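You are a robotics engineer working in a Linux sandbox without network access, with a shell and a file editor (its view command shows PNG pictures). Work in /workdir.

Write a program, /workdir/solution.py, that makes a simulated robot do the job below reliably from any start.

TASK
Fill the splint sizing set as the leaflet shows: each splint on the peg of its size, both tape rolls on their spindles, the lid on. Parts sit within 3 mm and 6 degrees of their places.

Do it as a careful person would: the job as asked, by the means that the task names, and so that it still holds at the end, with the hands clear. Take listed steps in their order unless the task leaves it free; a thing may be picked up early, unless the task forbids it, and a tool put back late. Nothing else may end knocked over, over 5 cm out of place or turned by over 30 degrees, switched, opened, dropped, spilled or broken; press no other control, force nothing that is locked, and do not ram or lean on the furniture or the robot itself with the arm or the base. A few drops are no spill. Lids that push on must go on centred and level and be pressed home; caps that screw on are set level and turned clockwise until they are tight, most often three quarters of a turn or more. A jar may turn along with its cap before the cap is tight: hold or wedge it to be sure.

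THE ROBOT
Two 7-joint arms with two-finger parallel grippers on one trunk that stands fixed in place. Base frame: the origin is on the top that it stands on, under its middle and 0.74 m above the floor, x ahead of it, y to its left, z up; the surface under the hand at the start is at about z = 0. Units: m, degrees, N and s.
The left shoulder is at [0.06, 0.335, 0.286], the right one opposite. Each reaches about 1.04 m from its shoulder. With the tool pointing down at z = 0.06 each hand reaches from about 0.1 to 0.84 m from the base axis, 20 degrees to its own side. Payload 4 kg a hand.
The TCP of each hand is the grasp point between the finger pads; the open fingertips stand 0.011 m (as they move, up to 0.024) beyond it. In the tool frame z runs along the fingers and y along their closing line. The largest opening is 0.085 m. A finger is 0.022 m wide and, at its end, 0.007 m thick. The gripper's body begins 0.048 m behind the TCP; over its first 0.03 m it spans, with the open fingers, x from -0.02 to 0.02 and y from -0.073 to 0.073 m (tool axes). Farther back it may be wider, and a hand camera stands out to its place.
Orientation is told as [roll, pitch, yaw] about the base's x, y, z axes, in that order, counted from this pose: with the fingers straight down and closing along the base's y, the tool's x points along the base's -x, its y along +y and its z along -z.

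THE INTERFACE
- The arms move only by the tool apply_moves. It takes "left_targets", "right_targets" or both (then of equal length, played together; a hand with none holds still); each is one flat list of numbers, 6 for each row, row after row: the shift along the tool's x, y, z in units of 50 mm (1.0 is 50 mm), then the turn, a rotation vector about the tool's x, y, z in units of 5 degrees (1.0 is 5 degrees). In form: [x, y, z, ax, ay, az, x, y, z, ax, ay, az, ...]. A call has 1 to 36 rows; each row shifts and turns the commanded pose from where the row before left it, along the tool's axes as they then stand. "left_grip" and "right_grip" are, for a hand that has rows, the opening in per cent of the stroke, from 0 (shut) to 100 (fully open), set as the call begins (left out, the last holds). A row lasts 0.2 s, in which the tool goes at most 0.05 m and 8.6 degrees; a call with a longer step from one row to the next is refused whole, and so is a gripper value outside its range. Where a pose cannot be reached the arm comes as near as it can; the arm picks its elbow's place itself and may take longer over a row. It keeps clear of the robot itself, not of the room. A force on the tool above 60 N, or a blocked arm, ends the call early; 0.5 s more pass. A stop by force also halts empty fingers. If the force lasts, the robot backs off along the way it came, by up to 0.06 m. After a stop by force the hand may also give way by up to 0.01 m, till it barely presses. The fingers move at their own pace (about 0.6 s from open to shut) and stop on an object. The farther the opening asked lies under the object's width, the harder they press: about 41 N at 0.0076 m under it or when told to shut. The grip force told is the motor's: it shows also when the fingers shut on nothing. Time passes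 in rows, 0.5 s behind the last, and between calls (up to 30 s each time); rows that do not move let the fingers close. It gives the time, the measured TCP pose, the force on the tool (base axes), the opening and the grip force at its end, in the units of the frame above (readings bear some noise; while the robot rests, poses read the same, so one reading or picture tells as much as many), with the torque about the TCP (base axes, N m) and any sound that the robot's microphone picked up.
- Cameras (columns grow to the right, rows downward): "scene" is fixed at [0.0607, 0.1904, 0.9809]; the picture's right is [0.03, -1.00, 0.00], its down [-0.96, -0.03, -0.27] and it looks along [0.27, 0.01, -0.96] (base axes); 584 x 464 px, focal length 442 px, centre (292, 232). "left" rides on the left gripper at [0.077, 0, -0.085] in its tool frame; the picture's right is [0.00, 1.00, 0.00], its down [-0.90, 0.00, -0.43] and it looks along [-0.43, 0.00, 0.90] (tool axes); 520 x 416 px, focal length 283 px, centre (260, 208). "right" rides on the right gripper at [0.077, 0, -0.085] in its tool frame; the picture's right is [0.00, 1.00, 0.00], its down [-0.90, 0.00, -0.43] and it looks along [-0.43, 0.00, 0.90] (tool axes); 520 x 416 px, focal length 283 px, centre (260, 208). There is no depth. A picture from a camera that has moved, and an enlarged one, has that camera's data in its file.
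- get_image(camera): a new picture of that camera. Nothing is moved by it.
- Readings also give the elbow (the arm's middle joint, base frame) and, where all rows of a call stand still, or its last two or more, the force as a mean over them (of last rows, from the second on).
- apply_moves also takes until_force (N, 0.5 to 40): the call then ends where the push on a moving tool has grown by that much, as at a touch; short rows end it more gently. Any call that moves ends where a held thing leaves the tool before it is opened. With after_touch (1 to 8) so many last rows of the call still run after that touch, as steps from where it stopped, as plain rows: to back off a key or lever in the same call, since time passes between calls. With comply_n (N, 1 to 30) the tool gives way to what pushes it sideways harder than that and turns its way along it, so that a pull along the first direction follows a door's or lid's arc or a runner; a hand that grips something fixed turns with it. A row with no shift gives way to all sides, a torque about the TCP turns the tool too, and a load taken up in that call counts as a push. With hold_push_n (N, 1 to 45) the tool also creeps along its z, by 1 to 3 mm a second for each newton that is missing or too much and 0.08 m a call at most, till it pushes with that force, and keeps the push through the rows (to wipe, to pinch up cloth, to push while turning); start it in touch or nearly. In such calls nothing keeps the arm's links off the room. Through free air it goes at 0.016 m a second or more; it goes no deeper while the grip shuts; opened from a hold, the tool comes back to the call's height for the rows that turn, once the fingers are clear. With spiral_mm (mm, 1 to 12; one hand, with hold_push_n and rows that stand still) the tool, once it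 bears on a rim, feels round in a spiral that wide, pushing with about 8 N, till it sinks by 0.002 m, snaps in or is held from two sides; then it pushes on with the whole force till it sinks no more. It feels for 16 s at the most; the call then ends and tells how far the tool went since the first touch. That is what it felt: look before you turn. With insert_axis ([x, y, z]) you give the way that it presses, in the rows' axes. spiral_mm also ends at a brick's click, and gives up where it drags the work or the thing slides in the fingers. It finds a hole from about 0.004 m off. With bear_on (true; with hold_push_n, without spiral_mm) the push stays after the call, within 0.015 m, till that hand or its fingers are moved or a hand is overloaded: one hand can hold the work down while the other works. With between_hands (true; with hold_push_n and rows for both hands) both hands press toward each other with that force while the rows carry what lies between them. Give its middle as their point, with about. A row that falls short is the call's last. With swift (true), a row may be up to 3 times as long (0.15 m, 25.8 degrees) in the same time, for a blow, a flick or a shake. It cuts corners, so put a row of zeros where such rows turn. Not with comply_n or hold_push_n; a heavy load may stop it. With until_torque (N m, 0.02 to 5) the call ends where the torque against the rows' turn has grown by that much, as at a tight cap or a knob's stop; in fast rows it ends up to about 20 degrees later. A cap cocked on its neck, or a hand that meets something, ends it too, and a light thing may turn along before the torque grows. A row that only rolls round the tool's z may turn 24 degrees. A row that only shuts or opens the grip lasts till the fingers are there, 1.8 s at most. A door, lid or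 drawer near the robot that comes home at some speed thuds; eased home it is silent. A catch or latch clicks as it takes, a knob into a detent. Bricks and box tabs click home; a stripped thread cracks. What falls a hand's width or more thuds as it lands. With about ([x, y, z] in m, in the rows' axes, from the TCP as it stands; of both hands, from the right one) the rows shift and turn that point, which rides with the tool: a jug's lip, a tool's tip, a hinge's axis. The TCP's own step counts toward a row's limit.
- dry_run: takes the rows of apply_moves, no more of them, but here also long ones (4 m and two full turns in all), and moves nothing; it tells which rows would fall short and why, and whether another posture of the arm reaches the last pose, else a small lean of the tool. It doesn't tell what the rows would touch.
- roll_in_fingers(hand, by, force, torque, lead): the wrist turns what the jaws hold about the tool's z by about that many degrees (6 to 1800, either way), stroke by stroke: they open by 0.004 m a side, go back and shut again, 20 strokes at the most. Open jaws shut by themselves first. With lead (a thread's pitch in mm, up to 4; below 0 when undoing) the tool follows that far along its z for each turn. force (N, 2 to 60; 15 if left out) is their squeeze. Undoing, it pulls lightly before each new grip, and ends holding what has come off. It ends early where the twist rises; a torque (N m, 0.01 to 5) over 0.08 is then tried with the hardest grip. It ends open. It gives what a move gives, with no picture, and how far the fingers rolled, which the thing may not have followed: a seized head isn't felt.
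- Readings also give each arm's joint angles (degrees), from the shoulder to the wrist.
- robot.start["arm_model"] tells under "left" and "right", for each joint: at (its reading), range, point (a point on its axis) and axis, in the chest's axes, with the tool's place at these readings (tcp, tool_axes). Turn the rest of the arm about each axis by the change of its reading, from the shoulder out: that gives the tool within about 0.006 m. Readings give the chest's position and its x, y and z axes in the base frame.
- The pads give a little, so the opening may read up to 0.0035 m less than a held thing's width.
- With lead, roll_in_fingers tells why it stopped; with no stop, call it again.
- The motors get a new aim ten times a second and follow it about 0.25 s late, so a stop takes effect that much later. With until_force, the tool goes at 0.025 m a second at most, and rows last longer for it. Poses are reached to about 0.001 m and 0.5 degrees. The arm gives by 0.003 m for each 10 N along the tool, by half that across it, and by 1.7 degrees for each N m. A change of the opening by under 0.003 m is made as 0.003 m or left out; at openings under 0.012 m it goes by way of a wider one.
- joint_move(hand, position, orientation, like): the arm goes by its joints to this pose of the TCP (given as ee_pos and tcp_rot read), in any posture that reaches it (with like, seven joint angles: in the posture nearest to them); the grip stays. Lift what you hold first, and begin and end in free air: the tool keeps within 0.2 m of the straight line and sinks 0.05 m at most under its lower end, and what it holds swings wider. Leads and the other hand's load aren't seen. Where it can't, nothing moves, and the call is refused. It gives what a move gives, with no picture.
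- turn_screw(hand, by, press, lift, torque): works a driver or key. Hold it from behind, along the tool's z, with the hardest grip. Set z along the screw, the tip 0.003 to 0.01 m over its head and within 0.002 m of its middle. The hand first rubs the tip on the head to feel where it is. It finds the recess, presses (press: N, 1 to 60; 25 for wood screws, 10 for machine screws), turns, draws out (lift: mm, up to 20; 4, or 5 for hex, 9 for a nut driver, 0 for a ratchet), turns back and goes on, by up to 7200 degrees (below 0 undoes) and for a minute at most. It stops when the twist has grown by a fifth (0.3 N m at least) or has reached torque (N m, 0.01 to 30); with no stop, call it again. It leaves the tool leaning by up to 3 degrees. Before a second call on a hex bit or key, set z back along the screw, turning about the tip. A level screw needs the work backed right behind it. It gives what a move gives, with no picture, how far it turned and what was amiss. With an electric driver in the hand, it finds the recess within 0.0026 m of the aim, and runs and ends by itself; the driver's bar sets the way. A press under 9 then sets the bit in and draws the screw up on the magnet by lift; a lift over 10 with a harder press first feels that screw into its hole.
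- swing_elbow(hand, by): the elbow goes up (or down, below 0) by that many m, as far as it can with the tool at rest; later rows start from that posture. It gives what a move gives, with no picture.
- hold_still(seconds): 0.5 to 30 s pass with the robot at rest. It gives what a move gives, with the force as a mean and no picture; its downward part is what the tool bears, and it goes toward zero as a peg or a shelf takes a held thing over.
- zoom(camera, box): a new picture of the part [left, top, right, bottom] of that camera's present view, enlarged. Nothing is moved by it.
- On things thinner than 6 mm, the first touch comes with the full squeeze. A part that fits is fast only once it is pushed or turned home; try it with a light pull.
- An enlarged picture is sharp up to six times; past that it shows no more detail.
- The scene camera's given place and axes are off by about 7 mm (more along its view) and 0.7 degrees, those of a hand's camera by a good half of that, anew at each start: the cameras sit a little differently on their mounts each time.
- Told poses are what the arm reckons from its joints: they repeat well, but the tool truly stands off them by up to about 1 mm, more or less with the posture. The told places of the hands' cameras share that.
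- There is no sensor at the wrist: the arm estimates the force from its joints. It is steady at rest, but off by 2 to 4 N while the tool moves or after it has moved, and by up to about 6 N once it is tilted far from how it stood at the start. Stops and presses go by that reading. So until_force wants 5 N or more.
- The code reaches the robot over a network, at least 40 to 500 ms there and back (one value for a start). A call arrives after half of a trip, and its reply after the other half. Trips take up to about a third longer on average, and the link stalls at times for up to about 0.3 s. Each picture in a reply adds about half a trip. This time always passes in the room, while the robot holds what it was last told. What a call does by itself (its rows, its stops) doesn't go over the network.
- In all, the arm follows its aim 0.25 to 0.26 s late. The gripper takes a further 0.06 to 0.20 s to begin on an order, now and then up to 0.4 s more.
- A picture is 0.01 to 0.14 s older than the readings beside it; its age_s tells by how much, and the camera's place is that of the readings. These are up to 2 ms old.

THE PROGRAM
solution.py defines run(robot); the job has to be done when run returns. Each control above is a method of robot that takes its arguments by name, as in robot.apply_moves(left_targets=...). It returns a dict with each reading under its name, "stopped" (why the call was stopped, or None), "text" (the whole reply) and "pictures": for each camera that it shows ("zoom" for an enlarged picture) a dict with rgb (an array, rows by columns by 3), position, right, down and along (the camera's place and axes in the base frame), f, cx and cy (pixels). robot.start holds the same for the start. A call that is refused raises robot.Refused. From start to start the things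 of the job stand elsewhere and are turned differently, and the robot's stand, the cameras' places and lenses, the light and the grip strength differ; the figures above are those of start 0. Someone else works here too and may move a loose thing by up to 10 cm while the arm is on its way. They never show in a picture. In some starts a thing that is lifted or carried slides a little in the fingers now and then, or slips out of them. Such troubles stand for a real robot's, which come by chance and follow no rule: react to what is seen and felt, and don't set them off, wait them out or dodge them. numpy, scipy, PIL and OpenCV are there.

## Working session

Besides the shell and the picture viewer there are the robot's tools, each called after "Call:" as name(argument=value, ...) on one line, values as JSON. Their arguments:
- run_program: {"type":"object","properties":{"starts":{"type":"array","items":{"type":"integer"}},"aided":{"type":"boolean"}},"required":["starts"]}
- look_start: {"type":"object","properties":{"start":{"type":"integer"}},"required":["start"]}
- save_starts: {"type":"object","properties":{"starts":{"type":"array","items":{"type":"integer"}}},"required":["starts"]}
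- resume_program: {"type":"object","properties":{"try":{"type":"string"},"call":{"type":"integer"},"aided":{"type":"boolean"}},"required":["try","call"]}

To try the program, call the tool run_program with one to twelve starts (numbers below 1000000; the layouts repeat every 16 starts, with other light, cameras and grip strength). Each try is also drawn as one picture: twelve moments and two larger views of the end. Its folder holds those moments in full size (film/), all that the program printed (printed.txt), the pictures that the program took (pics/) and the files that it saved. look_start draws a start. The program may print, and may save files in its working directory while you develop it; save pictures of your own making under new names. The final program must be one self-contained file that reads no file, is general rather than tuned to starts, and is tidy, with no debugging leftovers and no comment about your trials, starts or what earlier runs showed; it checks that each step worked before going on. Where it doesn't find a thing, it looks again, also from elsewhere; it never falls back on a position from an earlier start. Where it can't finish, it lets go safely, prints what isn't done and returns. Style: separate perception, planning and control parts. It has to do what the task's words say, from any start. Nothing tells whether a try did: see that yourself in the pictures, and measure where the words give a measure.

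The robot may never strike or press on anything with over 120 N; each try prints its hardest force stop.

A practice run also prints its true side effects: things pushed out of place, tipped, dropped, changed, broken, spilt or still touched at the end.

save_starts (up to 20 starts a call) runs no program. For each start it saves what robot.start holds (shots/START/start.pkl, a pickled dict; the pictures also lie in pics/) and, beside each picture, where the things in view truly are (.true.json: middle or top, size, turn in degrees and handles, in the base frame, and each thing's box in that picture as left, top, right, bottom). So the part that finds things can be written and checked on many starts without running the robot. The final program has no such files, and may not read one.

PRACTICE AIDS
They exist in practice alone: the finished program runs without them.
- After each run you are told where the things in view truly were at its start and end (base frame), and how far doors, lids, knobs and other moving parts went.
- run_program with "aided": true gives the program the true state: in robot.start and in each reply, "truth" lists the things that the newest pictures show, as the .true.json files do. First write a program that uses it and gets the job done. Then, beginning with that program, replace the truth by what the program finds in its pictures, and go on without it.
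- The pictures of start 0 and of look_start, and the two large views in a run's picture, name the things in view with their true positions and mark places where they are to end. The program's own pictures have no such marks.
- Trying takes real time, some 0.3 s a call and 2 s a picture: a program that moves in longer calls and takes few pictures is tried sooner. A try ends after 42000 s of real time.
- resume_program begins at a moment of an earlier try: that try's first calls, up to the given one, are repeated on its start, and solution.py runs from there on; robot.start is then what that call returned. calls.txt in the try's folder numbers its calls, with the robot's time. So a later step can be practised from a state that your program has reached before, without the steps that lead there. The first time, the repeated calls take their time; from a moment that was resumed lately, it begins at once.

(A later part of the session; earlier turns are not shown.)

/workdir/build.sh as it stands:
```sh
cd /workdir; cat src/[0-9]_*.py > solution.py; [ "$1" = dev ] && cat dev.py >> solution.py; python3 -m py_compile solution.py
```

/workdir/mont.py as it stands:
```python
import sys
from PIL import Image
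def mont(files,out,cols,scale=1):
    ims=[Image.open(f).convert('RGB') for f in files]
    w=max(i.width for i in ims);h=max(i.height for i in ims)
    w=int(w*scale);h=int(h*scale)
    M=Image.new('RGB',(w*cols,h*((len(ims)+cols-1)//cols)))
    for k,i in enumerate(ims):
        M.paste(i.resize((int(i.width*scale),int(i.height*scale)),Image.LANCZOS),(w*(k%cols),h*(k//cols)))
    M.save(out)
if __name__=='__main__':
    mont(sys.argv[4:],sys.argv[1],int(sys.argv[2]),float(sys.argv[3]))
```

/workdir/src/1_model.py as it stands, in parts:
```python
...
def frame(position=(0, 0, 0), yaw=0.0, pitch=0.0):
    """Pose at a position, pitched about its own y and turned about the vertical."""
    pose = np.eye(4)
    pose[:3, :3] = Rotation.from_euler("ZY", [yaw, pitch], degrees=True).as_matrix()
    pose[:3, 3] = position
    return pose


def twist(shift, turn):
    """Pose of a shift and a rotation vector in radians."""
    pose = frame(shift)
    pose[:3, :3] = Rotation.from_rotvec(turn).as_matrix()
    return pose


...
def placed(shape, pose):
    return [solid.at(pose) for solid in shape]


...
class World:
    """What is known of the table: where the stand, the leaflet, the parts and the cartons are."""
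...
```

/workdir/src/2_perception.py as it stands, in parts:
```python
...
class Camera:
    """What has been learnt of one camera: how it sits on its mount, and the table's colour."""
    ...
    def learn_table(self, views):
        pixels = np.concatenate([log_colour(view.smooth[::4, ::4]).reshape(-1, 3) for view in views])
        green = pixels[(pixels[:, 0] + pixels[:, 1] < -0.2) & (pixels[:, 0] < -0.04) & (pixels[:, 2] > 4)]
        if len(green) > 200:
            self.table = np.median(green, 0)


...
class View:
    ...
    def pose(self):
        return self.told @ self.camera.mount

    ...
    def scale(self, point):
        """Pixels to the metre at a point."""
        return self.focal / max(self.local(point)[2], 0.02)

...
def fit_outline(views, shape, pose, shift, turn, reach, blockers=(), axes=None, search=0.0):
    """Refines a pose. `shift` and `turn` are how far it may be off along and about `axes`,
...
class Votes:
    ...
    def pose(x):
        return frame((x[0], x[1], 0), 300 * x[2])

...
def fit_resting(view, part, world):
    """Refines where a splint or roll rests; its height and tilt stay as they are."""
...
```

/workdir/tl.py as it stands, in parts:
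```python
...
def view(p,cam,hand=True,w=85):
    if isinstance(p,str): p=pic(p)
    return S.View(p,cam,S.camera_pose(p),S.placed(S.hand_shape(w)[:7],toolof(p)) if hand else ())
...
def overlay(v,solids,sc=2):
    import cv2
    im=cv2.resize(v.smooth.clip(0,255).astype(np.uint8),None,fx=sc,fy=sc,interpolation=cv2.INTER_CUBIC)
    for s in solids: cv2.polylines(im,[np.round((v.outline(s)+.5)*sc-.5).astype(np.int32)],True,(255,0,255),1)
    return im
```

```bash
cd /workdir; sed -n 1,45p runs/015_start3/dev.txt | cut -c1-200; grep -n -B12 -A14 "missed" runs/015_start3/dev.txt | cut -c1-200 | head -60
```

```text
[27s c19] survey [210. -55.   0.] y-42.0 t0.0 leaf [502.6 129.6   0. ] y-43.8 t0.0 black[  38. -110.] green[-13. 141.] blue[ 253. -273.] purple[ 372. -168.] red[ 288. -230.] orange[472. -69.] yellow[ 
[38s c23] untwist from [-41.3  -3.9 -36.4  93.3  -2.1  89.7   2.3] rise 0.00
[41s c24] turn_joints right -> [-72.7  -2.4  -7.4  92.5  -0.2  89.7  -0.2] want [-80.1  -2.    0.   92.2   0.1  89.7  -0.1] err[0.  0.4 0.2]
[41s c24] drive right [ 112. -625.  396.] y100 l0 roll -0 elb 8
[49s c28] drive left [ 55. -80. 162.] y60 l18 roll 39 elb 54
[51s c30] drive left [211. -52. 171.] y75 l6 roll 35 elb 36
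[51s c31] fit_stand [217.  -57.3   7.9] y-42.3 t0.2 sup 0.90 seen 0.79
[56s c33] drive left [207. -56. 171.] y-165 l6 roll -84 elb 33
[56s c34] fit_stand [213.7 -53.1   8. ] y-42.2 t0.2 sup 0.94 seen 0.81
[59s c36] drive left [165. -10. 157.] y135 l30 roll -103 elb 38
[59s c37] fit_stand [214.8 -52.2   7.5] y-42.4 t0.4 sup 0.93 seen 0.85
[59s c37] calibrate_mount [ 3.8 -1.2  7.7] [ 2.2 -1.7  1.3]/10 [214.3 -56.2   0. ] y-42.4 t0.0
[63s c39] untwist from [-54.8  20.1 -34.7 120.4   2.9  27.6  31.5] rise 0.00
[65s c40] turn_joints left -> [-82.   16.5   0.  121.4 -23.   29.8  56.8] want [-82.5  16.4   0.  121.4 -22.4  29.6  55.9] err[ 0.4  0.1 -0.7]
[65s c40] drive left [ 55. -80. 162.] y60 l18 roll 57 elb 6
[65s c42] fit_resting black [  39.2 -113.3    0. ] y0.0 t0.0 sup 0.73 seen 1.00 | true-est [-0.2  0.3 -0.1] y-101 tilt 0/0
[65s c42] best_spin -100.6 max 5.1
[65s c42] transfer == black splint (size 8) left yaw 127 lean -0 spin 0 goal [261.1 -58.3  22. ] y-42.4 t0.0
[69s c44] drive left [  39. -113.  122.] y127 l-0 roll -23 elb 63
[69s c46] fit_resting black [  39.3 -113.3    0. ] y-100.6 t0.0 sup 0.49 seen 1.00 | true-est [-0.3  0.3 -0.1] y-0 tilt 0/0
[69s c47] fit_resting black [  39.4 -113.3    0. ] y-100.6 t0.0 sup 0.51 seen 1.00 | true-est [-0.4  0.3 -0.1] y-0 tilt 0/0
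[69s c47]   !! advance the black splint (size 8) is not where it was
[69s c49] fit_resting black [  39.4 -113.3    0. ] y-100.6 t0.0 sup 0.51 seen 1.00 | true-est [-0.4  0.3 -0.1] y-0 tilt 0/0
[69s c50] fit_resting black [  39.4 -113.3    0. ] y-100.6 t0.0 sup 0.50 seen 1.00 | true-est [-0.4  0.3 -0.1] y-0 tilt 0/0
[76s c52] drive left [  45. -113.  166.] y-0 l6 roll 92 elb 29
[76s c54] fit_resting black [  38.3 -113.1    0. ] y-100.6 t0.0 sup 0.61 seen 1.00 | true-est [ 0.7  0.1 -0.1] y-0 tilt 0/0
[76s c54] best_spin -99.4 max 7.7
[76s c54] transfer == black splint (size 8) left yaw 129 lean 0 spin 0 goal [261.1 -58.3  22. ] y-42.4 t0.0
[81s c56] drive left [  38. -113.  122.] y129 l0 roll -25 elb 62
[81s c58] fit_resting black [  39.  -113.1    0. ] y-99.4 t0.0 sup 0.50 seen 1.00 | true-est [-0.   0.1 -0.1] y-2 tilt 0/0
[81s c59] fit_resting black [  39.1 -113.1    0. ] y-99.4 t0.0 sup 0.49 seen 1.00 | true-est [-0.1  0.1 -0.1] y-2 tilt 0/0
[81s c59]   !! advance the black splint (size 8) is not where it was
[85s c61] drive left [ 55. -83. 162.] y60 l18 roll 56 elb 8
[88s c65] drive left [ 70. -59. 152.] y60 l30 roll 90 elb 69
[88s c67] fit_fallen black [  39.5 -113.6   -1.7] y1.6 t0.5 sup 0.72 seen 1.00 | true-est [-0.3  0.4  1.5] y-103 tilt 0/1
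[88s c67] examine black True
[88s c69] fit_resting black [  39.7 -113.2    0. ] y1.6 t0.0 sup 0.66 seen 1.00 | true-est [-0.7  0.2 -0.1] y-103 tilt 0/0
[88s c69] best_spin None max 1.4
[91s c71] drive left [ 64. -89. 162.] y45 l18 roll 68 elb 35
[91s c73] fit_resting black [  39.4 -113.4    0. ] y1.6 t0.0 sup 0.78 seen 1.00 | true-est [-0.4  0.4 -0.1] y-103 tilt 0/0
[91s c73] best_spin -100.2 max 6.8
[91s c73] transfer == black splint (size 8) left yaw 128 lean -0 spin 0 goal [261.1 -58.3  22. ] y-42.4 t0.0
[95s c75] drive left [  39. -113.  122.] y128 l-0 roll -29 elb 40
[95s c77] fit_resting black [  39.3 -112.9    0. ] y-100.2 t0.0 sup 0.51 seen 1.00 | true-est [-0.3 -0.1 -0.1] y-1 tilt 0/0
[95s c78] fit_resting black [  39.3 -113.     0. ] y-100.2 t0.0 sup 0.53 seen 1.00 | true-est [-0.3 -0.  -0.1] y-1 tilt 0/0
291-[439s c391] fit_on_post purple d[0. 0. 0.] sup 0.71 seen 1.00 col 0.81 | true-est [ 0.5 -0.3  0.1] y0 tilt 0/0
292-[439s c391] best_spin -41.5 max 7.1
293-[439s c391] in_place purple splint (size 5) True [0. 0. 0.] y0.9 t0.0
294-[442s c393] drive left [ 296. -223.  162.] y30 l6 roll 94 elb 24
295-[442s c395] fit_resting red [ 290.5 -226.     0. ] y-0.0 t0.0 sup 0.93 seen 1.00 | true-est [0.5 1.  0.2] y-70 tilt 0/0
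296-[442s c395] best_spin -70.5 max 15.5
297-[442s c395] transfer == red splint (size 4) left yaw 44 lean -0 spin 0 goal [ 222.2 -100.7   22. ] y-42.4 t0.0
298-[445s c397] drive left [ 291. -226.  123.] y44 l-0 roll 78 elb 40
299-[445s c399] fit_resting red [ 290.3 -226.2    0. ] y-70.5 t0.0 sup 0.78 seen 1.00 | true-est [0.7 1.2 0.2] y0 tilt 0/0
300-[452s c402] feel_towards short -0.9 err[ 0.3  0.4 -0.9]
301-[453s c403] set_opening 18.9 -> 19.2 F 0.0
302-[454s c404] set_opening 34.4 -> 34.0 F 0.0
303:[454s c404]   !! advance the fingers have missed the red splint (size 4)
304-[456s c406] ## TRUTH moved red [ 291. -225.   23.] (-70.0, 0) -> [ 367. -212.   23.] -70.0 0
305-[456s c407] fit_resting red [ 289.7 -223.1    0. ] y-70.5 t0.0 sup 0.03 seen 1.00 | true-est [77.3 11.1  0.2] y0 tilt 0/0
306-[460s c409] untwist from [-91.8  48.1  45.5  72.  -31.9  67.7 -17.1] rise 0.00
307-[463s c410] turn_joints left -> [-69.5  42.7   0.   70.7   4.1  62.2 -41.4] want [-69.8  42.6   0.   71.    4.3  61.9 -41.6] err[ 0.2 -0.2 -0. ]
308-[463s c410] drive left [ 286. -223.  162.] y150 l6 roll -41 elb 6
309-[463s c412] fit_resting red [ 367.5 -211.3    0. ] y-70.5 t0.0 sup 0.86 seen 1.00 | true-est [-0.5 -0.7  0.2] y0 tilt 0/0
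310-[463s c412] best_spin -70.5 max 12.7
311-[463s c412] transfer == red splint (size 4) left yaw 151 lean -0 spin 0 goal [ 222.2 -100.7   22. ] y-42.4 t0.0
312-[466s c414] drive left [ 367. -211.  123.] y151 l-0 roll -32 elb 10
313-[466s c416] fit_resting red [ 368.  -211.7    0. ] y-70.5 t0.0 sup 0.59 seen 1.00 | true-est [-1.  -0.3  0.2] y1 tilt 0/0
314-[466s c417] fit_resting red [ 368.1 -211.7    0. ] y-70.5 t0.0 sup 0.57 seen 1.00 | true-est [-1.1 -0.3  0.2] y1 tilt 0/0
315-[466s c417]   !! advance the red splint (size 4) is not where it was
316-[468s c419] drive left [ 363. -208.  162.] y150 l6 roll -34 elb 7
317-[472s c423] drive left [ 367. -218.  162.] y-105 l6 roll -129 elb 42
```

```bash
cd /workdir; grep -n "left the tool" runs/015_start5/dev.txt | cut -c1-100; n=$(grep -n "left the tool" runs/015_start5/dev.txt | tail -1 | cut -d: -f1); sed -n "$((n-10)),$((n+50))p" runs/015_start5/dev.txt | cut -c1-200
```

```text
29:[85s c54]   stop: apply_moves stopped in row 5 (left hand): the held thing left the tool; the com
30:[85s c54]   !! advance the left arm was stopped (stopped in row 5 (left hand): the held thing lef
82:[187s c129]   stop: apply_moves stopped in row 2 (left hand): the held thing left the tool; the c
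83:[187s c129]   !! advance the left arm was stopped (stopped in row 2 (left hand): the held thing l
[171s c115] drive left [301. 329. 164.] y165 l6 roll 20 elb 5
[171s c117] fit_resting blue [307.3 327.    0. ] y-0.0 t0.0 sup 0.90 seen 1.00 | true-est [0.7 0.  0. ] y27 tilt 0/0
[171s c117] best_spin 26.7 max 11.8
[171s c117] transfer == blue splint (size 6) left yaw -165 lean -8 spin 0 goal [430.  236.1  22. ] y-135.2 t0.0
[174s c119] drive left [321. 331. 124.] y-165 l-8 roll -5 elb 12
[174s c121] fit_resting blue [306.8 327.1   0. ] y26.7 t0.0 sup 0.79 seen 1.00 | true-est [ 1.2 -0.1  0. ] y0 tilt 0/0
[182s c124] feel_towards short -0.0 err[ 0.3 -0.  -0.1]
[183s c125] set_opening 22.1 -> 26.0 F 16.8
[183s c127] fit_held blue d[ 0.4 -0.1  0.3] rot[-0.1 -1.   0. ] sup 0.93 seen 0.54 col 0.89 | true-est [1.1 0.3 0. ] y0 tilt 0/0
[187s c129]   stop: apply_moves stopped in row 2 (left hand): the held thing left the tool; the commanded pose is now the measured one
[187s c129]   !! advance the left arm was stopped (stopped in row 2 (left hand): the held thing left the tool; the commanded pose is now the measured one)
[187s c131] fit_resting blue [274.4 424.1   0. ] y26.7 t0.0 sup 0.49 seen 1.00 | true-est [ 6.6 -3.1  0. ] y-25 tilt 180/0
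[187s c132] fit_resting blue [303.  332.5   0. ] y26.7 t0.0 sup 0.10 seen 1.00 | true-est [-22.   88.5   0. ] y-25 tilt 180/0
[193s c134] drive left [307. 333. 164.] y75 l6 roll 117 elb 11
[193s c136] fit_resting blue [279.8 426.3   0. ] y26.7 t0.0 sup 0.53 seen 0.84 | true-est [ 1.2 -5.3  0. ] y-25 tilt 180/0
[193s c137] fit_resting blue [309.6 327.2   0. ] y26.7 t0.0 sup 0.24 seen 1.00 | true-est [-28.6  93.8   0. ] y-25 tilt 180/0
[193s c137] guesses [array([279., 429.]), array([280., 426.])]
[196s c139] drive left [281. 434. 164.] y75 l6 roll 141 elb 5
[196s c141] fit_resting blue [280.8 423.2   0. ] y26.7 t0.0 sup 0.47 seen 1.00 | true-est [ 0.2 -2.2  0. ] y-25 tilt 180/0
[196s c142] fit_resting blue [280.3 424.9   0. ] y26.7 t0.0 sup 0.48 seen 1.00 | true-est [ 0.7 -3.9  0. ] y-25 tilt 180/0
[199s c144] drive left [281. 434. 164.] y75 l6 roll 140 elb 5
[205s c148] drive left [276. 423. 164.] y-165 l6 roll 11 elb 6
[205s c150] fit_fallen blue [280.7 421.9   8.4] y-3.9 t2.7 sup 0.64 seen 1.00 | true-est [ 0.7  0.2 -8.3] y6 tilt 180/3
[205s c150] examine blue True
[205s c152] fit_resting blue [277.9 419.4   8.4] y-3.9 t2.7 sup 0.52 seen 1.00 | true-est [ 3.6  2.7 -8.3] y6 tilt 180/3
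[205s c153] fit_resting blue [275.6 417.8   0. ] y-3.9 t0.0 sup 0.52 seen 1.00 | true-est [5.4 3.2 0. ] y6 tilt 180/0
[209s c155] drive left [337. 328. 274.] y180 l6 roll 1 elb 2
[209s c156] guesses [array([276., 422.]), array([275., 423.])]
[214s c158] drive left [291. 354. 274.] y-60 l6 roll -120 elb 9
[214s c159] guesses [array([279., 421.]), array([281., 420.])]
[218s c161] untwist from [  -8.5   -1.3  -48.1  124.9   27.    72.5 -128.2] rise 0.00
[221s c162] turn_joints left -> [ -42.4   -1.9  -15.5  125.8   27.1   73.  -129.8] want [ -58.7   -2.2    0.   126.1   27.2   73.6 -130.5] err[-0.   0.4 -0.3]
[221s c162] drive left [264. 255. 263.] y-120 l30 roll -130 elb 1
[221s c163] guesses [array([280., 425.]), array([280., 434.])]
[221s c164] guesses [array([268., 428.]), array([267., 428.])]
[225s c166] drive left [375.  77. 274.] y-120 l6 roll -109 elb 24
[225s c167] fit_lid [491.9 126.   -0. ] y46.6 t0.0 sup 1.00 seen 1.00 | true-est [ 0.1 -1.   0.5] y-180 tilt 0/0
[225s c167] guesses []
[230s c169] untwist from [-16.8  19.4 -35.5  93.5  11.3  65.    5.5] rise 0.00
[232s c170] turn_joints left -> [-40.7  15.9  -2.8  94.3  -1.   64.2  17. ] want [-43.   15.7   0.   94.5  -1.9  64.   17.7] err[ 0.5 -0.2 -0.1]
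[232s c170] drive left [375.  23. 274.] y120 l6 roll 17 elb 10
[232s c171] fit_lid [491.6 125.5  -0. ] y46.6 t0.0 sup 1.00 seen 1.00 | true-est [ 0.4 -0.5  0.5] y-180 tilt 0/0
[232s c171] guesses []
[232s c172] guesses [array([268., 428.]), array([267., 428.]), array([481., 115.])]
[236s c174] drive left [493.  95. 162.] y120 l-6 roll 30 elb 1
[236s c175] fit_lid [491.5 125.4  -0.1] y46.8 t0.0 sup 1.00 seen 0.95 | true-est [ 0.5 -0.4  0.6] y-180 tilt 0/0
[236s c176] fit_resting blue [483.2 114.4   0. ] y-0.0 t0.0 sup 0.18 seen 1.00 | true-est [-202.2  306.6    0. ] y2 tilt 180/0
[238s c178] drive left [493.  95. 162.] y120 l-6 roll 30 elb 1
[238s c179] fit_lid [491.4 125.3  -0.1] y46.8 t0.0 sup 1.00 seen 0.95 | true-est [ 0.6 -0.3  0.6] y-180 tilt 0/0
[244s c181] untwist from [-10.8  28.1 -28.3 103.   22.6  48.9 129.8] rise 0.00
[246s c182] turn_joints left -> [-30.8  25.    0.5 103.8   4.1  46.  146.9] want [-30.6  25.1   0.  103.7   4.5  46.  146.4] err[-0.7 -0.2 -0.1]
[246s c182] drive left [458. 115. 162.] y-0 l-6 roll 147 elb 5
[246s c183] fit_lid [492.  126.1  -0.1] y46.6 t0.0 sup 1.00 seen 1.00 | true-est [-0.  -1.1  0.6] y-180 tilt 0/0
[246s c183] examine blue False
[250s c185] drive left [ 44. 246. 405.] y-45 l18 roll 159 elb 30
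[250s c186] guesses []
[257s c188] untwist from [-28.8 -19.8 -33.5 127.6 -11.3  75.7   3.3] rise 0.00
[260s c189] turn_joints left -> [-82.1 -15.8   1.9 128.5  -1.9  73.  -19.6] want [-80.  -15.7   0.  128.4  -2.3  73.  -19.3] err[-0.4  0.3 -0.2]
[260s c189] drive left [ 74. 185. 262.] y120 l-6 roll -20 elb 11
[260s c190] guesses [array([284., 430.]), array([283., 429.])]
[260s c191] guesses [array([268., 428.]), array([267., 428.]), array([481., 115.])]
```

```bash
cd /workdir; ls runs/015_start5/pics | sed -n 60,110p | tr '\n' ' '; echo; ls runs/015_start3/pics | sed -n 20,50p | tr '\n' ' '; sed -n 20,60p runs/015_start5/dev.txt | cut -c1-180; sed -n 50,56p runs/015_start5/calls.txt | cut -c1-200;  sed -n 125,131p runs/015_start5/calls.txt | cut -c1-200
```

```text
090_left.png 091_zoom.json 091_zoom.png 099_left.json 099_left.png 1002_left.json 1002_left.png 1005_left.json 1005_left.png 1006_scene.json 1006_scene.png 1009_left.json 1009_left.png 100_zoom.json 100_zoom.png 1012_left.json 1012_left.png 1013_scene.json 1013_scene.png 1017_left.json 1017_left.png 1020_left.json 1020_left.png 1023_left.json 1023_left.png 1024_zoom.json 1024_zoom.png 1027_left.json 1027_left.png 1030_left.json 1030_left.png 1031_scene.json 1031_scene.png 1035_left.json 1035_left.png 1038_left.json 1038_left.png 1039_scene.json 1039_scene.png 103_left.json 103_left.png 105_zoom.json 105_zoom.png 108_left.json 108_left.png 109_zoom.json 109_zoom.png 115_left.json 115_left.png 116_zoom.json 116_zoom.png 
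019_right.png 022_right.json 022_right.png 023_scene.json 023_scene.png 038_left.json 038_left.png 042_left.json 042_left.png 045_left.json 045_left.png 050_left.json 050_left.png 051_zoom.json 051_zoom.png 055_left.json 055_left.png 056_zoom.json 056_zoom.png 057_zoom.json 057_zoom.png 058_left.json 058_left.png 059_zoom.json 059_zoom.png 060_zoom.json 060_zoom.png 064_left.json 064_left.png 065_zoom.json 065_zoom.png [70s c41] drive left [349. 527. 166.] y180 l6 roll 30 elb 48
[70s c43] fit_resting black [354.7 527.1   0. ] y-0.0 t0.0 sup 0.89 seen 1.00 | true-est [ 0.3  0.9 -0.1] y33 tilt 0/0
[70s c43] best_spin 33.2 max 9.1
[70s c43] transfer == black splint (size 8) left yaw 165 lean -0 spin 0 goal [364.6 171.4  22. ] y-135.3 t0.0
[73s c45] drive left [355. 527. 122.] y165 l-0 roll 33 elb 64
[73s c47] fit_resting black [354.6 526.9   0. ] y33.2 t0.0 sup 0.75 seen 1.00 | true-est [ 0.4  1.1 -0.1] y-0 tilt 0/0
[80s c50] feel_towards short 0.3 err[-0.1  0.2  0.3]
[82s c51] set_opening 25.3 -> 29.2 F 17.2
[82s c53] fit_held black d[-0.  -0.1  0.1] rot[-0.3 -1.1 -0. ] sup 0.96 seen 0.54 col 0.47 | true-est [ 0.4  0.1 -0.1] y-0 tilt 0/0
[85s c54]   stop: apply_moves stopped in row 5 (left hand): the held thing left the tool; the commanded pose is now the measured one
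[85s c54]   !! advance the left arm was stopped (stopped in row 5 (left hand): the held thing left the tool; the commanded pose is now the measured one)
[86s c57] fit_resting black [359.8 525.4   0. ] y33.3 t0.0 sup 0.96 seen 1.00 | true-est [ 1.2  0.6 -0.1] y-4 tilt 0/0
[86s c57] best_spin 28.4 max 12.0
[86s c57] transfer == black splint (size 8) left yaw 160 lean -0 spin 0 goal [364.6 171.4  22. ] y-135.3 t0.0
[89s c59] drive left [360. 525. 122.] y160 l-0 roll 36 elb 66
[89s c61] fit_resting black [360.4 524.8   0. ] y28.4 t0.0 sup 0.75 seen 1.00 | true-est [ 0.6  1.2 -0.1] y1 tilt 0/0
[96s c64] feel_towards short -0.3 err[-0.3  0.3 -0.3]
[98s c65] set_opening 25.3 -> 29.2 F 16.4
[98s c67] fit_held black d[-0.6 -0.   0.3] rot[-0.2 -1.  -0. ] sup 0.92 seen 0.54 col 0.45 | true-est [-0.4  1.  -0.1] y-0 tilt 0/0
[107s c71] untwist from [ 18.9  38.6 -68.6 118.8  45.2  54.9 108.6] rise 0.00
[111s c72] turn_joints left -> [-24.6  19.9  -3.2 120.2   1.5  40.1 154.6] want [-27.5  19.8   0.  120.3  -0.   40.  155.7] err[-0.3  0.2 -0.4]
[111s c72] drive left [365. 171. 131.] y-3 l0 roll 155 elb 12 w 28.8 F 21.9
[111s c74] fit_held black d[-0.4 -0.   0.3] rot[-0.1 -1.3 -0. ] sup 0.95 seen 0.54 col 0.86 | true-est [ 0.9 -0.5  0.2] y-3 tilt 0/0
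[111s c74] fit_stand [369.3 218.    0. ] y-135.3 t0.0 sup 0.96 seen 0.74
[118s c77] feel_towards short 0.3 err[-0.5  0.1  0.3]
[119s c78] set_opening 40.8 -> 41.2 F 0.1
[121s c80] fit_stand [369.  218.3   0.1] y-135.3 t0.0 sup 0.96 seen 0.69
[121s c81] fit_on_post black d[-0.  -0.4  0. ] sup 0.83 seen 1.00 col 0.74 | true-est [ 0.5 -0.3 -0.1] y-3 tilt 0/0
[121s c81] best_spin -138.0 max 13.5
[121s c81] in_place black splint (size 8) True [0.3 0.2 0. ] y-2.7 t0.0
[125s c83] drive left [521. 450. 165.] y45 l6 roll 159 elb 24
[125s c85] fit_resting green [515.6 451.4   0. ] y0.0 t0.0 sup 0.89 seen 1.00 | true-est [ 0.4 -0.4 -0.1] y53 tilt 0/0
[125s c85] best_spin 53.3 max 5.7
[125s c85] transfer == green splint (size 7) left yaw 101 lean -0 spin 0 goal [397.2 204.   22. ] y-135.3 t0.0
[129s c87] drive left [516. 451. 122.] y101 l-0 roll 111 elb 68
[129s c89] fit_resting green [515.8 450.5   0. ] y53.3 t0.0 sup 0.90 seen 1.00 | true-est [ 0.2  0.5 -0.1] y-0 tilt 0/0
[137s c92] feel_towards short -0.2 err[ 0.2  0.1 -0.2]
[138s c93] set_opening 23.7 -> 27.6 F 17.0
[138s c95] fit_held green d[-0.7  0.1  0.4] rot[ 0.1 -0.9  0. ] sup 0.97 seen 0.58 col 0.90 | true-est [-0.1  0.4 -0.1] y-0 tilt 0/0
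[148s c99] untwist from [-70.7  41.8  78.3 119.  -48.2  61.7 -60.8] rise 0.00
[152s c100] turn_joints left -> [ -20.9   21.4    1.2  117.4   -1.4   41.1 -111.3] want [ -20.3   21.5    0.   117.4   -0.4   41.1 -112.7] err[0.5 0.  0.1]
50 80.3 s apply_moves
51 81.7 s apply_moves
52 82.0 s get_image
53 82.4 s zoom
54 84.7 s apply_moves
55 86.2 s apply_moves
56 86.5 s get_image
125 182.9 s apply_moves
126 183.2 s get_image
127 183.6 s zoom
128 185.6 s apply_moves
129 186.7 s apply_moves
130 187.1 s get_image
131 187.6 s zoom
```

```bash
cd /workdir; ls runs/015_start5/pics/*.png | sed 's/.*\///' | sort -n | sed -n 55,85p | tr '\n' ' '; python3 mont.py m.png 3 0.9 runs/015_start3/pics/055_left.png runs/015_start3/pics/056_zoom.png runs/015_start3/pics/051_zoom.png $(ls runs/015_start5/pics/*.png | sed 's/.*\///' | sort -n | awk -F_ '$1>=160 && $1<=190 && $2 ~ /zoom/ {print "runs/015_start5/pics/"$0}' | head -6)
```

```text
161_left.png 162_zoom.png 164_zoom.png 167_left.png 168_zoom.png 169_zoom.png 172_left.png 173_zoom.png 177_left.png 178_zoom.png 179_left.png 180_zoom.png 181_zoom.png 184_left.png 187_left.png 192_left.png 193_scene.png 196_left.png 200_left.png 201_scene.png 204_left.png 205_zoom.png 208_left.png 213_left.png 216_left.png 221_left.png 222_scene.png 228_left.png 232_left.png 236_left.png 237_zoom.png 
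```

View /workdir/m.png

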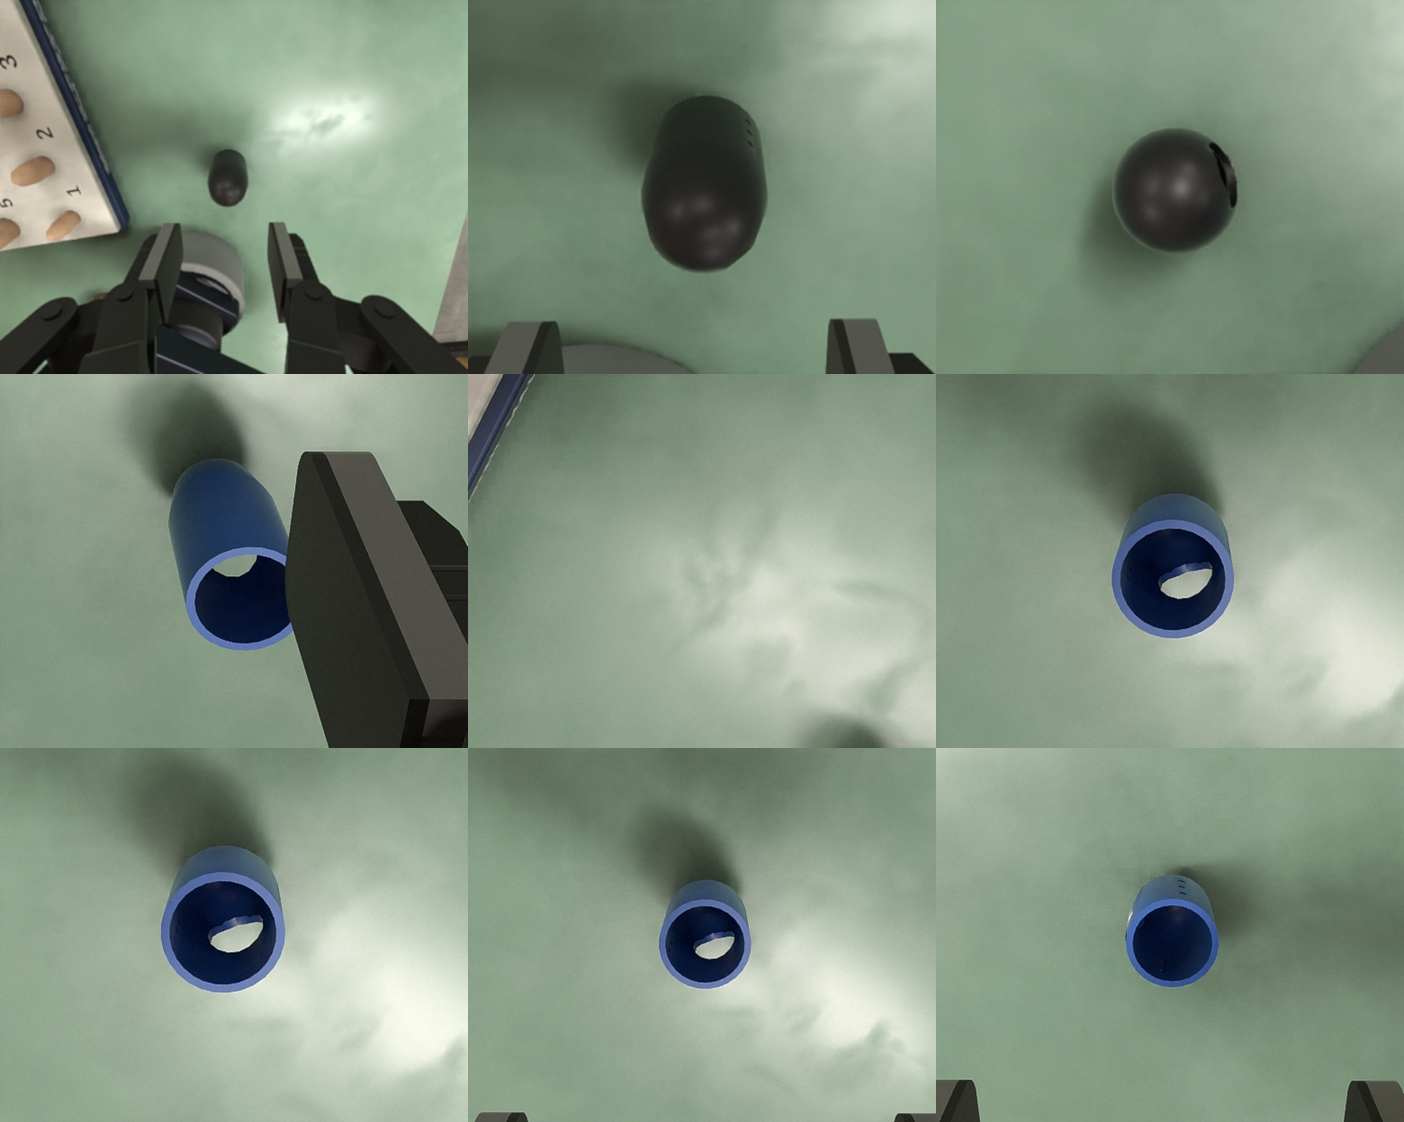

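```bash
cd /workdir; sh build.sh; cat tl.py; cat t14.py | head -30
```

```text
import json,glob,time,sys,pickle,numpy as np
from PIL import Image
import solution as S
np.set_printoptions(precision=4,suppress=True,linewidth=170)
def pic(f):
    j=json.load(open(f[:-4]+'.json'));j['rgb']=np.array(Image.open(f).convert('RGB'));return j
def toolof(p):
    c=S.camera_pose(p);a=np.radians(25.53);M=np.eye(4);M[:3,:3]=np.array([[0,1,0],[-np.cos(a),0,-np.sin(a)],[-np.sin(a),0,np.cos(a)]]).T;M[:3,3]=S.CAMERA_IN_TOOL
    return c@np.linalg.inv(M)
def view(p,cam,hand=True,w=85):
    if isinstance(p,str): p=pic(p)
    return S.View(p,cam,S.camera_pose(p),S.placed(S.hand_shape(w)[:7],toolof(p)) if hand else ())
def truth(s): return json.load(open(f'/workdir/shots/{s%16}/pics/000_scene.true.json'))['things']
def overlay(v,solids,sc=2):
    import cv2
    im=cv2.resize(v.smooth.clip(0,255).astype(np.uint8),None,fx=sc,fy=sc,interpolation=cv2.INTER_CUBIC)
    for s in solids: cv2.polylines(im,[np.round((v.outline(s)+.5)*sc-.5).astype(np.int32)],True,(255,0,255),1)
    return im
from tl import *
import glob,itertools
from scipy.spatial.transform import Rotation as R
np.set_printoptions(precision=1)
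d='runs/014_start3/pics/'
cam=S.Camera()
vs=[view(f,cam) for f in sorted(glob.glob(d+'*_right.png'))[1:5]]
cam.learn_table(vs)
import re
m=[l for l in open('runs/014_start3/dev.txt') if 'calibrate_mount' in l]; print(m)
n=[float(x) for x in re.findall(r'-?\d+\.\d*',m[int(sys.argv[1])].split('calibrate_mount')[1])]
cam.mount=S.twist(np.array(n[:3])/1e3,np.radians(n[3:6])/10); cam.calibrated=True
w=S.World(); w.stand=S.frame((.2131,-.0562,0),-42.4); w.leaflet=S.frame((.5,.13,0),-46)
for p in w.parts[:-1]: p.seated=True; p.pose=w.seat_of(p)
lid=w.lid; lid.pose=S.frame((.3315,.0418,0),134.7)
ids=[470,474,479,483]
W={i:view(d+f'{i}_right.png',cam,w=60 if i in(474,479) else 27) for i in ids}; Z={i:view(d+f'{i+1}_zoom.png',cam,w=60 if i in(474,479) else 27) for i in ids}
F={}
for i in ids:
    ps=S.stray_patches(W[i],lid,w,.085); print(i,S.bearing(W[i],lid.middle),[p.point*1e3 for p in ps])
    F[i]=min(ps,key=lambda p:np.linalg.norm(p.point-lid.middle))
for a,b in itertools.combinations(ids,2):
    t=time.time(); f=S.fit_fallen([F[a],F[b]],[W[a],Z[a],W[b],Z[b]],lid,w)
    print(a,b,S.carry(f.pose,(0,0,.0465))*1e3,R.from_matrix(f.pose[:3,:3]).as_euler('ZYX',degrees=True),round(S.tilt_of(f.pose),1),round(f.support,2),round(time.time()-t,1))
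Image.fromarray(overlay(W[474],S.placed(lid.shape,f.pose))).save('v/a.png')
```

```bash
cd /workdir; cat >> tl.py <<'EOF'
import re,os
def rig(run,side='left',k=0):
    """camera of a run with its table colour and mount"""
    cam=S.Camera(); fs=sorted(glob.glob(f'runs/{run}/pics/*_{side}.png'),key=lambda f:int(os.path.basename(f).split('_')[0]))
    cam.learn_table([view(f,cam) for f in fs[1:5]])
    m=[l for l in open(f'runs/{run}/dev.txt') if 'calibrate_mount' in l]
    n=[float(x) for x in re.findall(r'-?\d+\.\d*',m[k].split('calibrate_mount')[1])]
    cam.mount=S.twist(np.array(n[:3])/1e3,np.radians(n[3:6])/10); cam.calibrated=True
    return cam
EOF
cat > t15.py <<'EOF'
from tl import *
cam=rig('015_start3');w=S.World();p=w.parts[0];p.pose=S.frame((.0393,-.1133,0),-100.6)
ims=[]
for f in ('056','051'):
    v=view(f'runs/015_start3/pics/{f}_zoom.png',cam,w=41)
    r=S.fit_resting(v,p,w);print(r.support,r.pose[:3,3]*1e3,v.scale(p.middle),v.edge_floor)
    r2=S.fit_outline([v],p.shape,p.pose,(.01,.01,.003),.01,.002);print(r2.support,r2.pose[:3,3]*1e3)
    ims.append(overlay(v,S.placed(p.shape,r.pose),3)[250:1000,500:1100])
Image.fromarray(np.hstack(ims)).save('m.png')
EOF
python3 t15.py
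```

```text
0.4818181818181818 [  40.0851 -111.6663    0.    ] 4610.729836541832 1.5
0.8899082568807339 [  39.5924 -111.1696   -2.2272]
0.7752808988764045 [  39.8234 -113.4315    0.    ] 4583.905521809269 1.5
1.0 [  39.6768 -113.4257   -5.5618]
```

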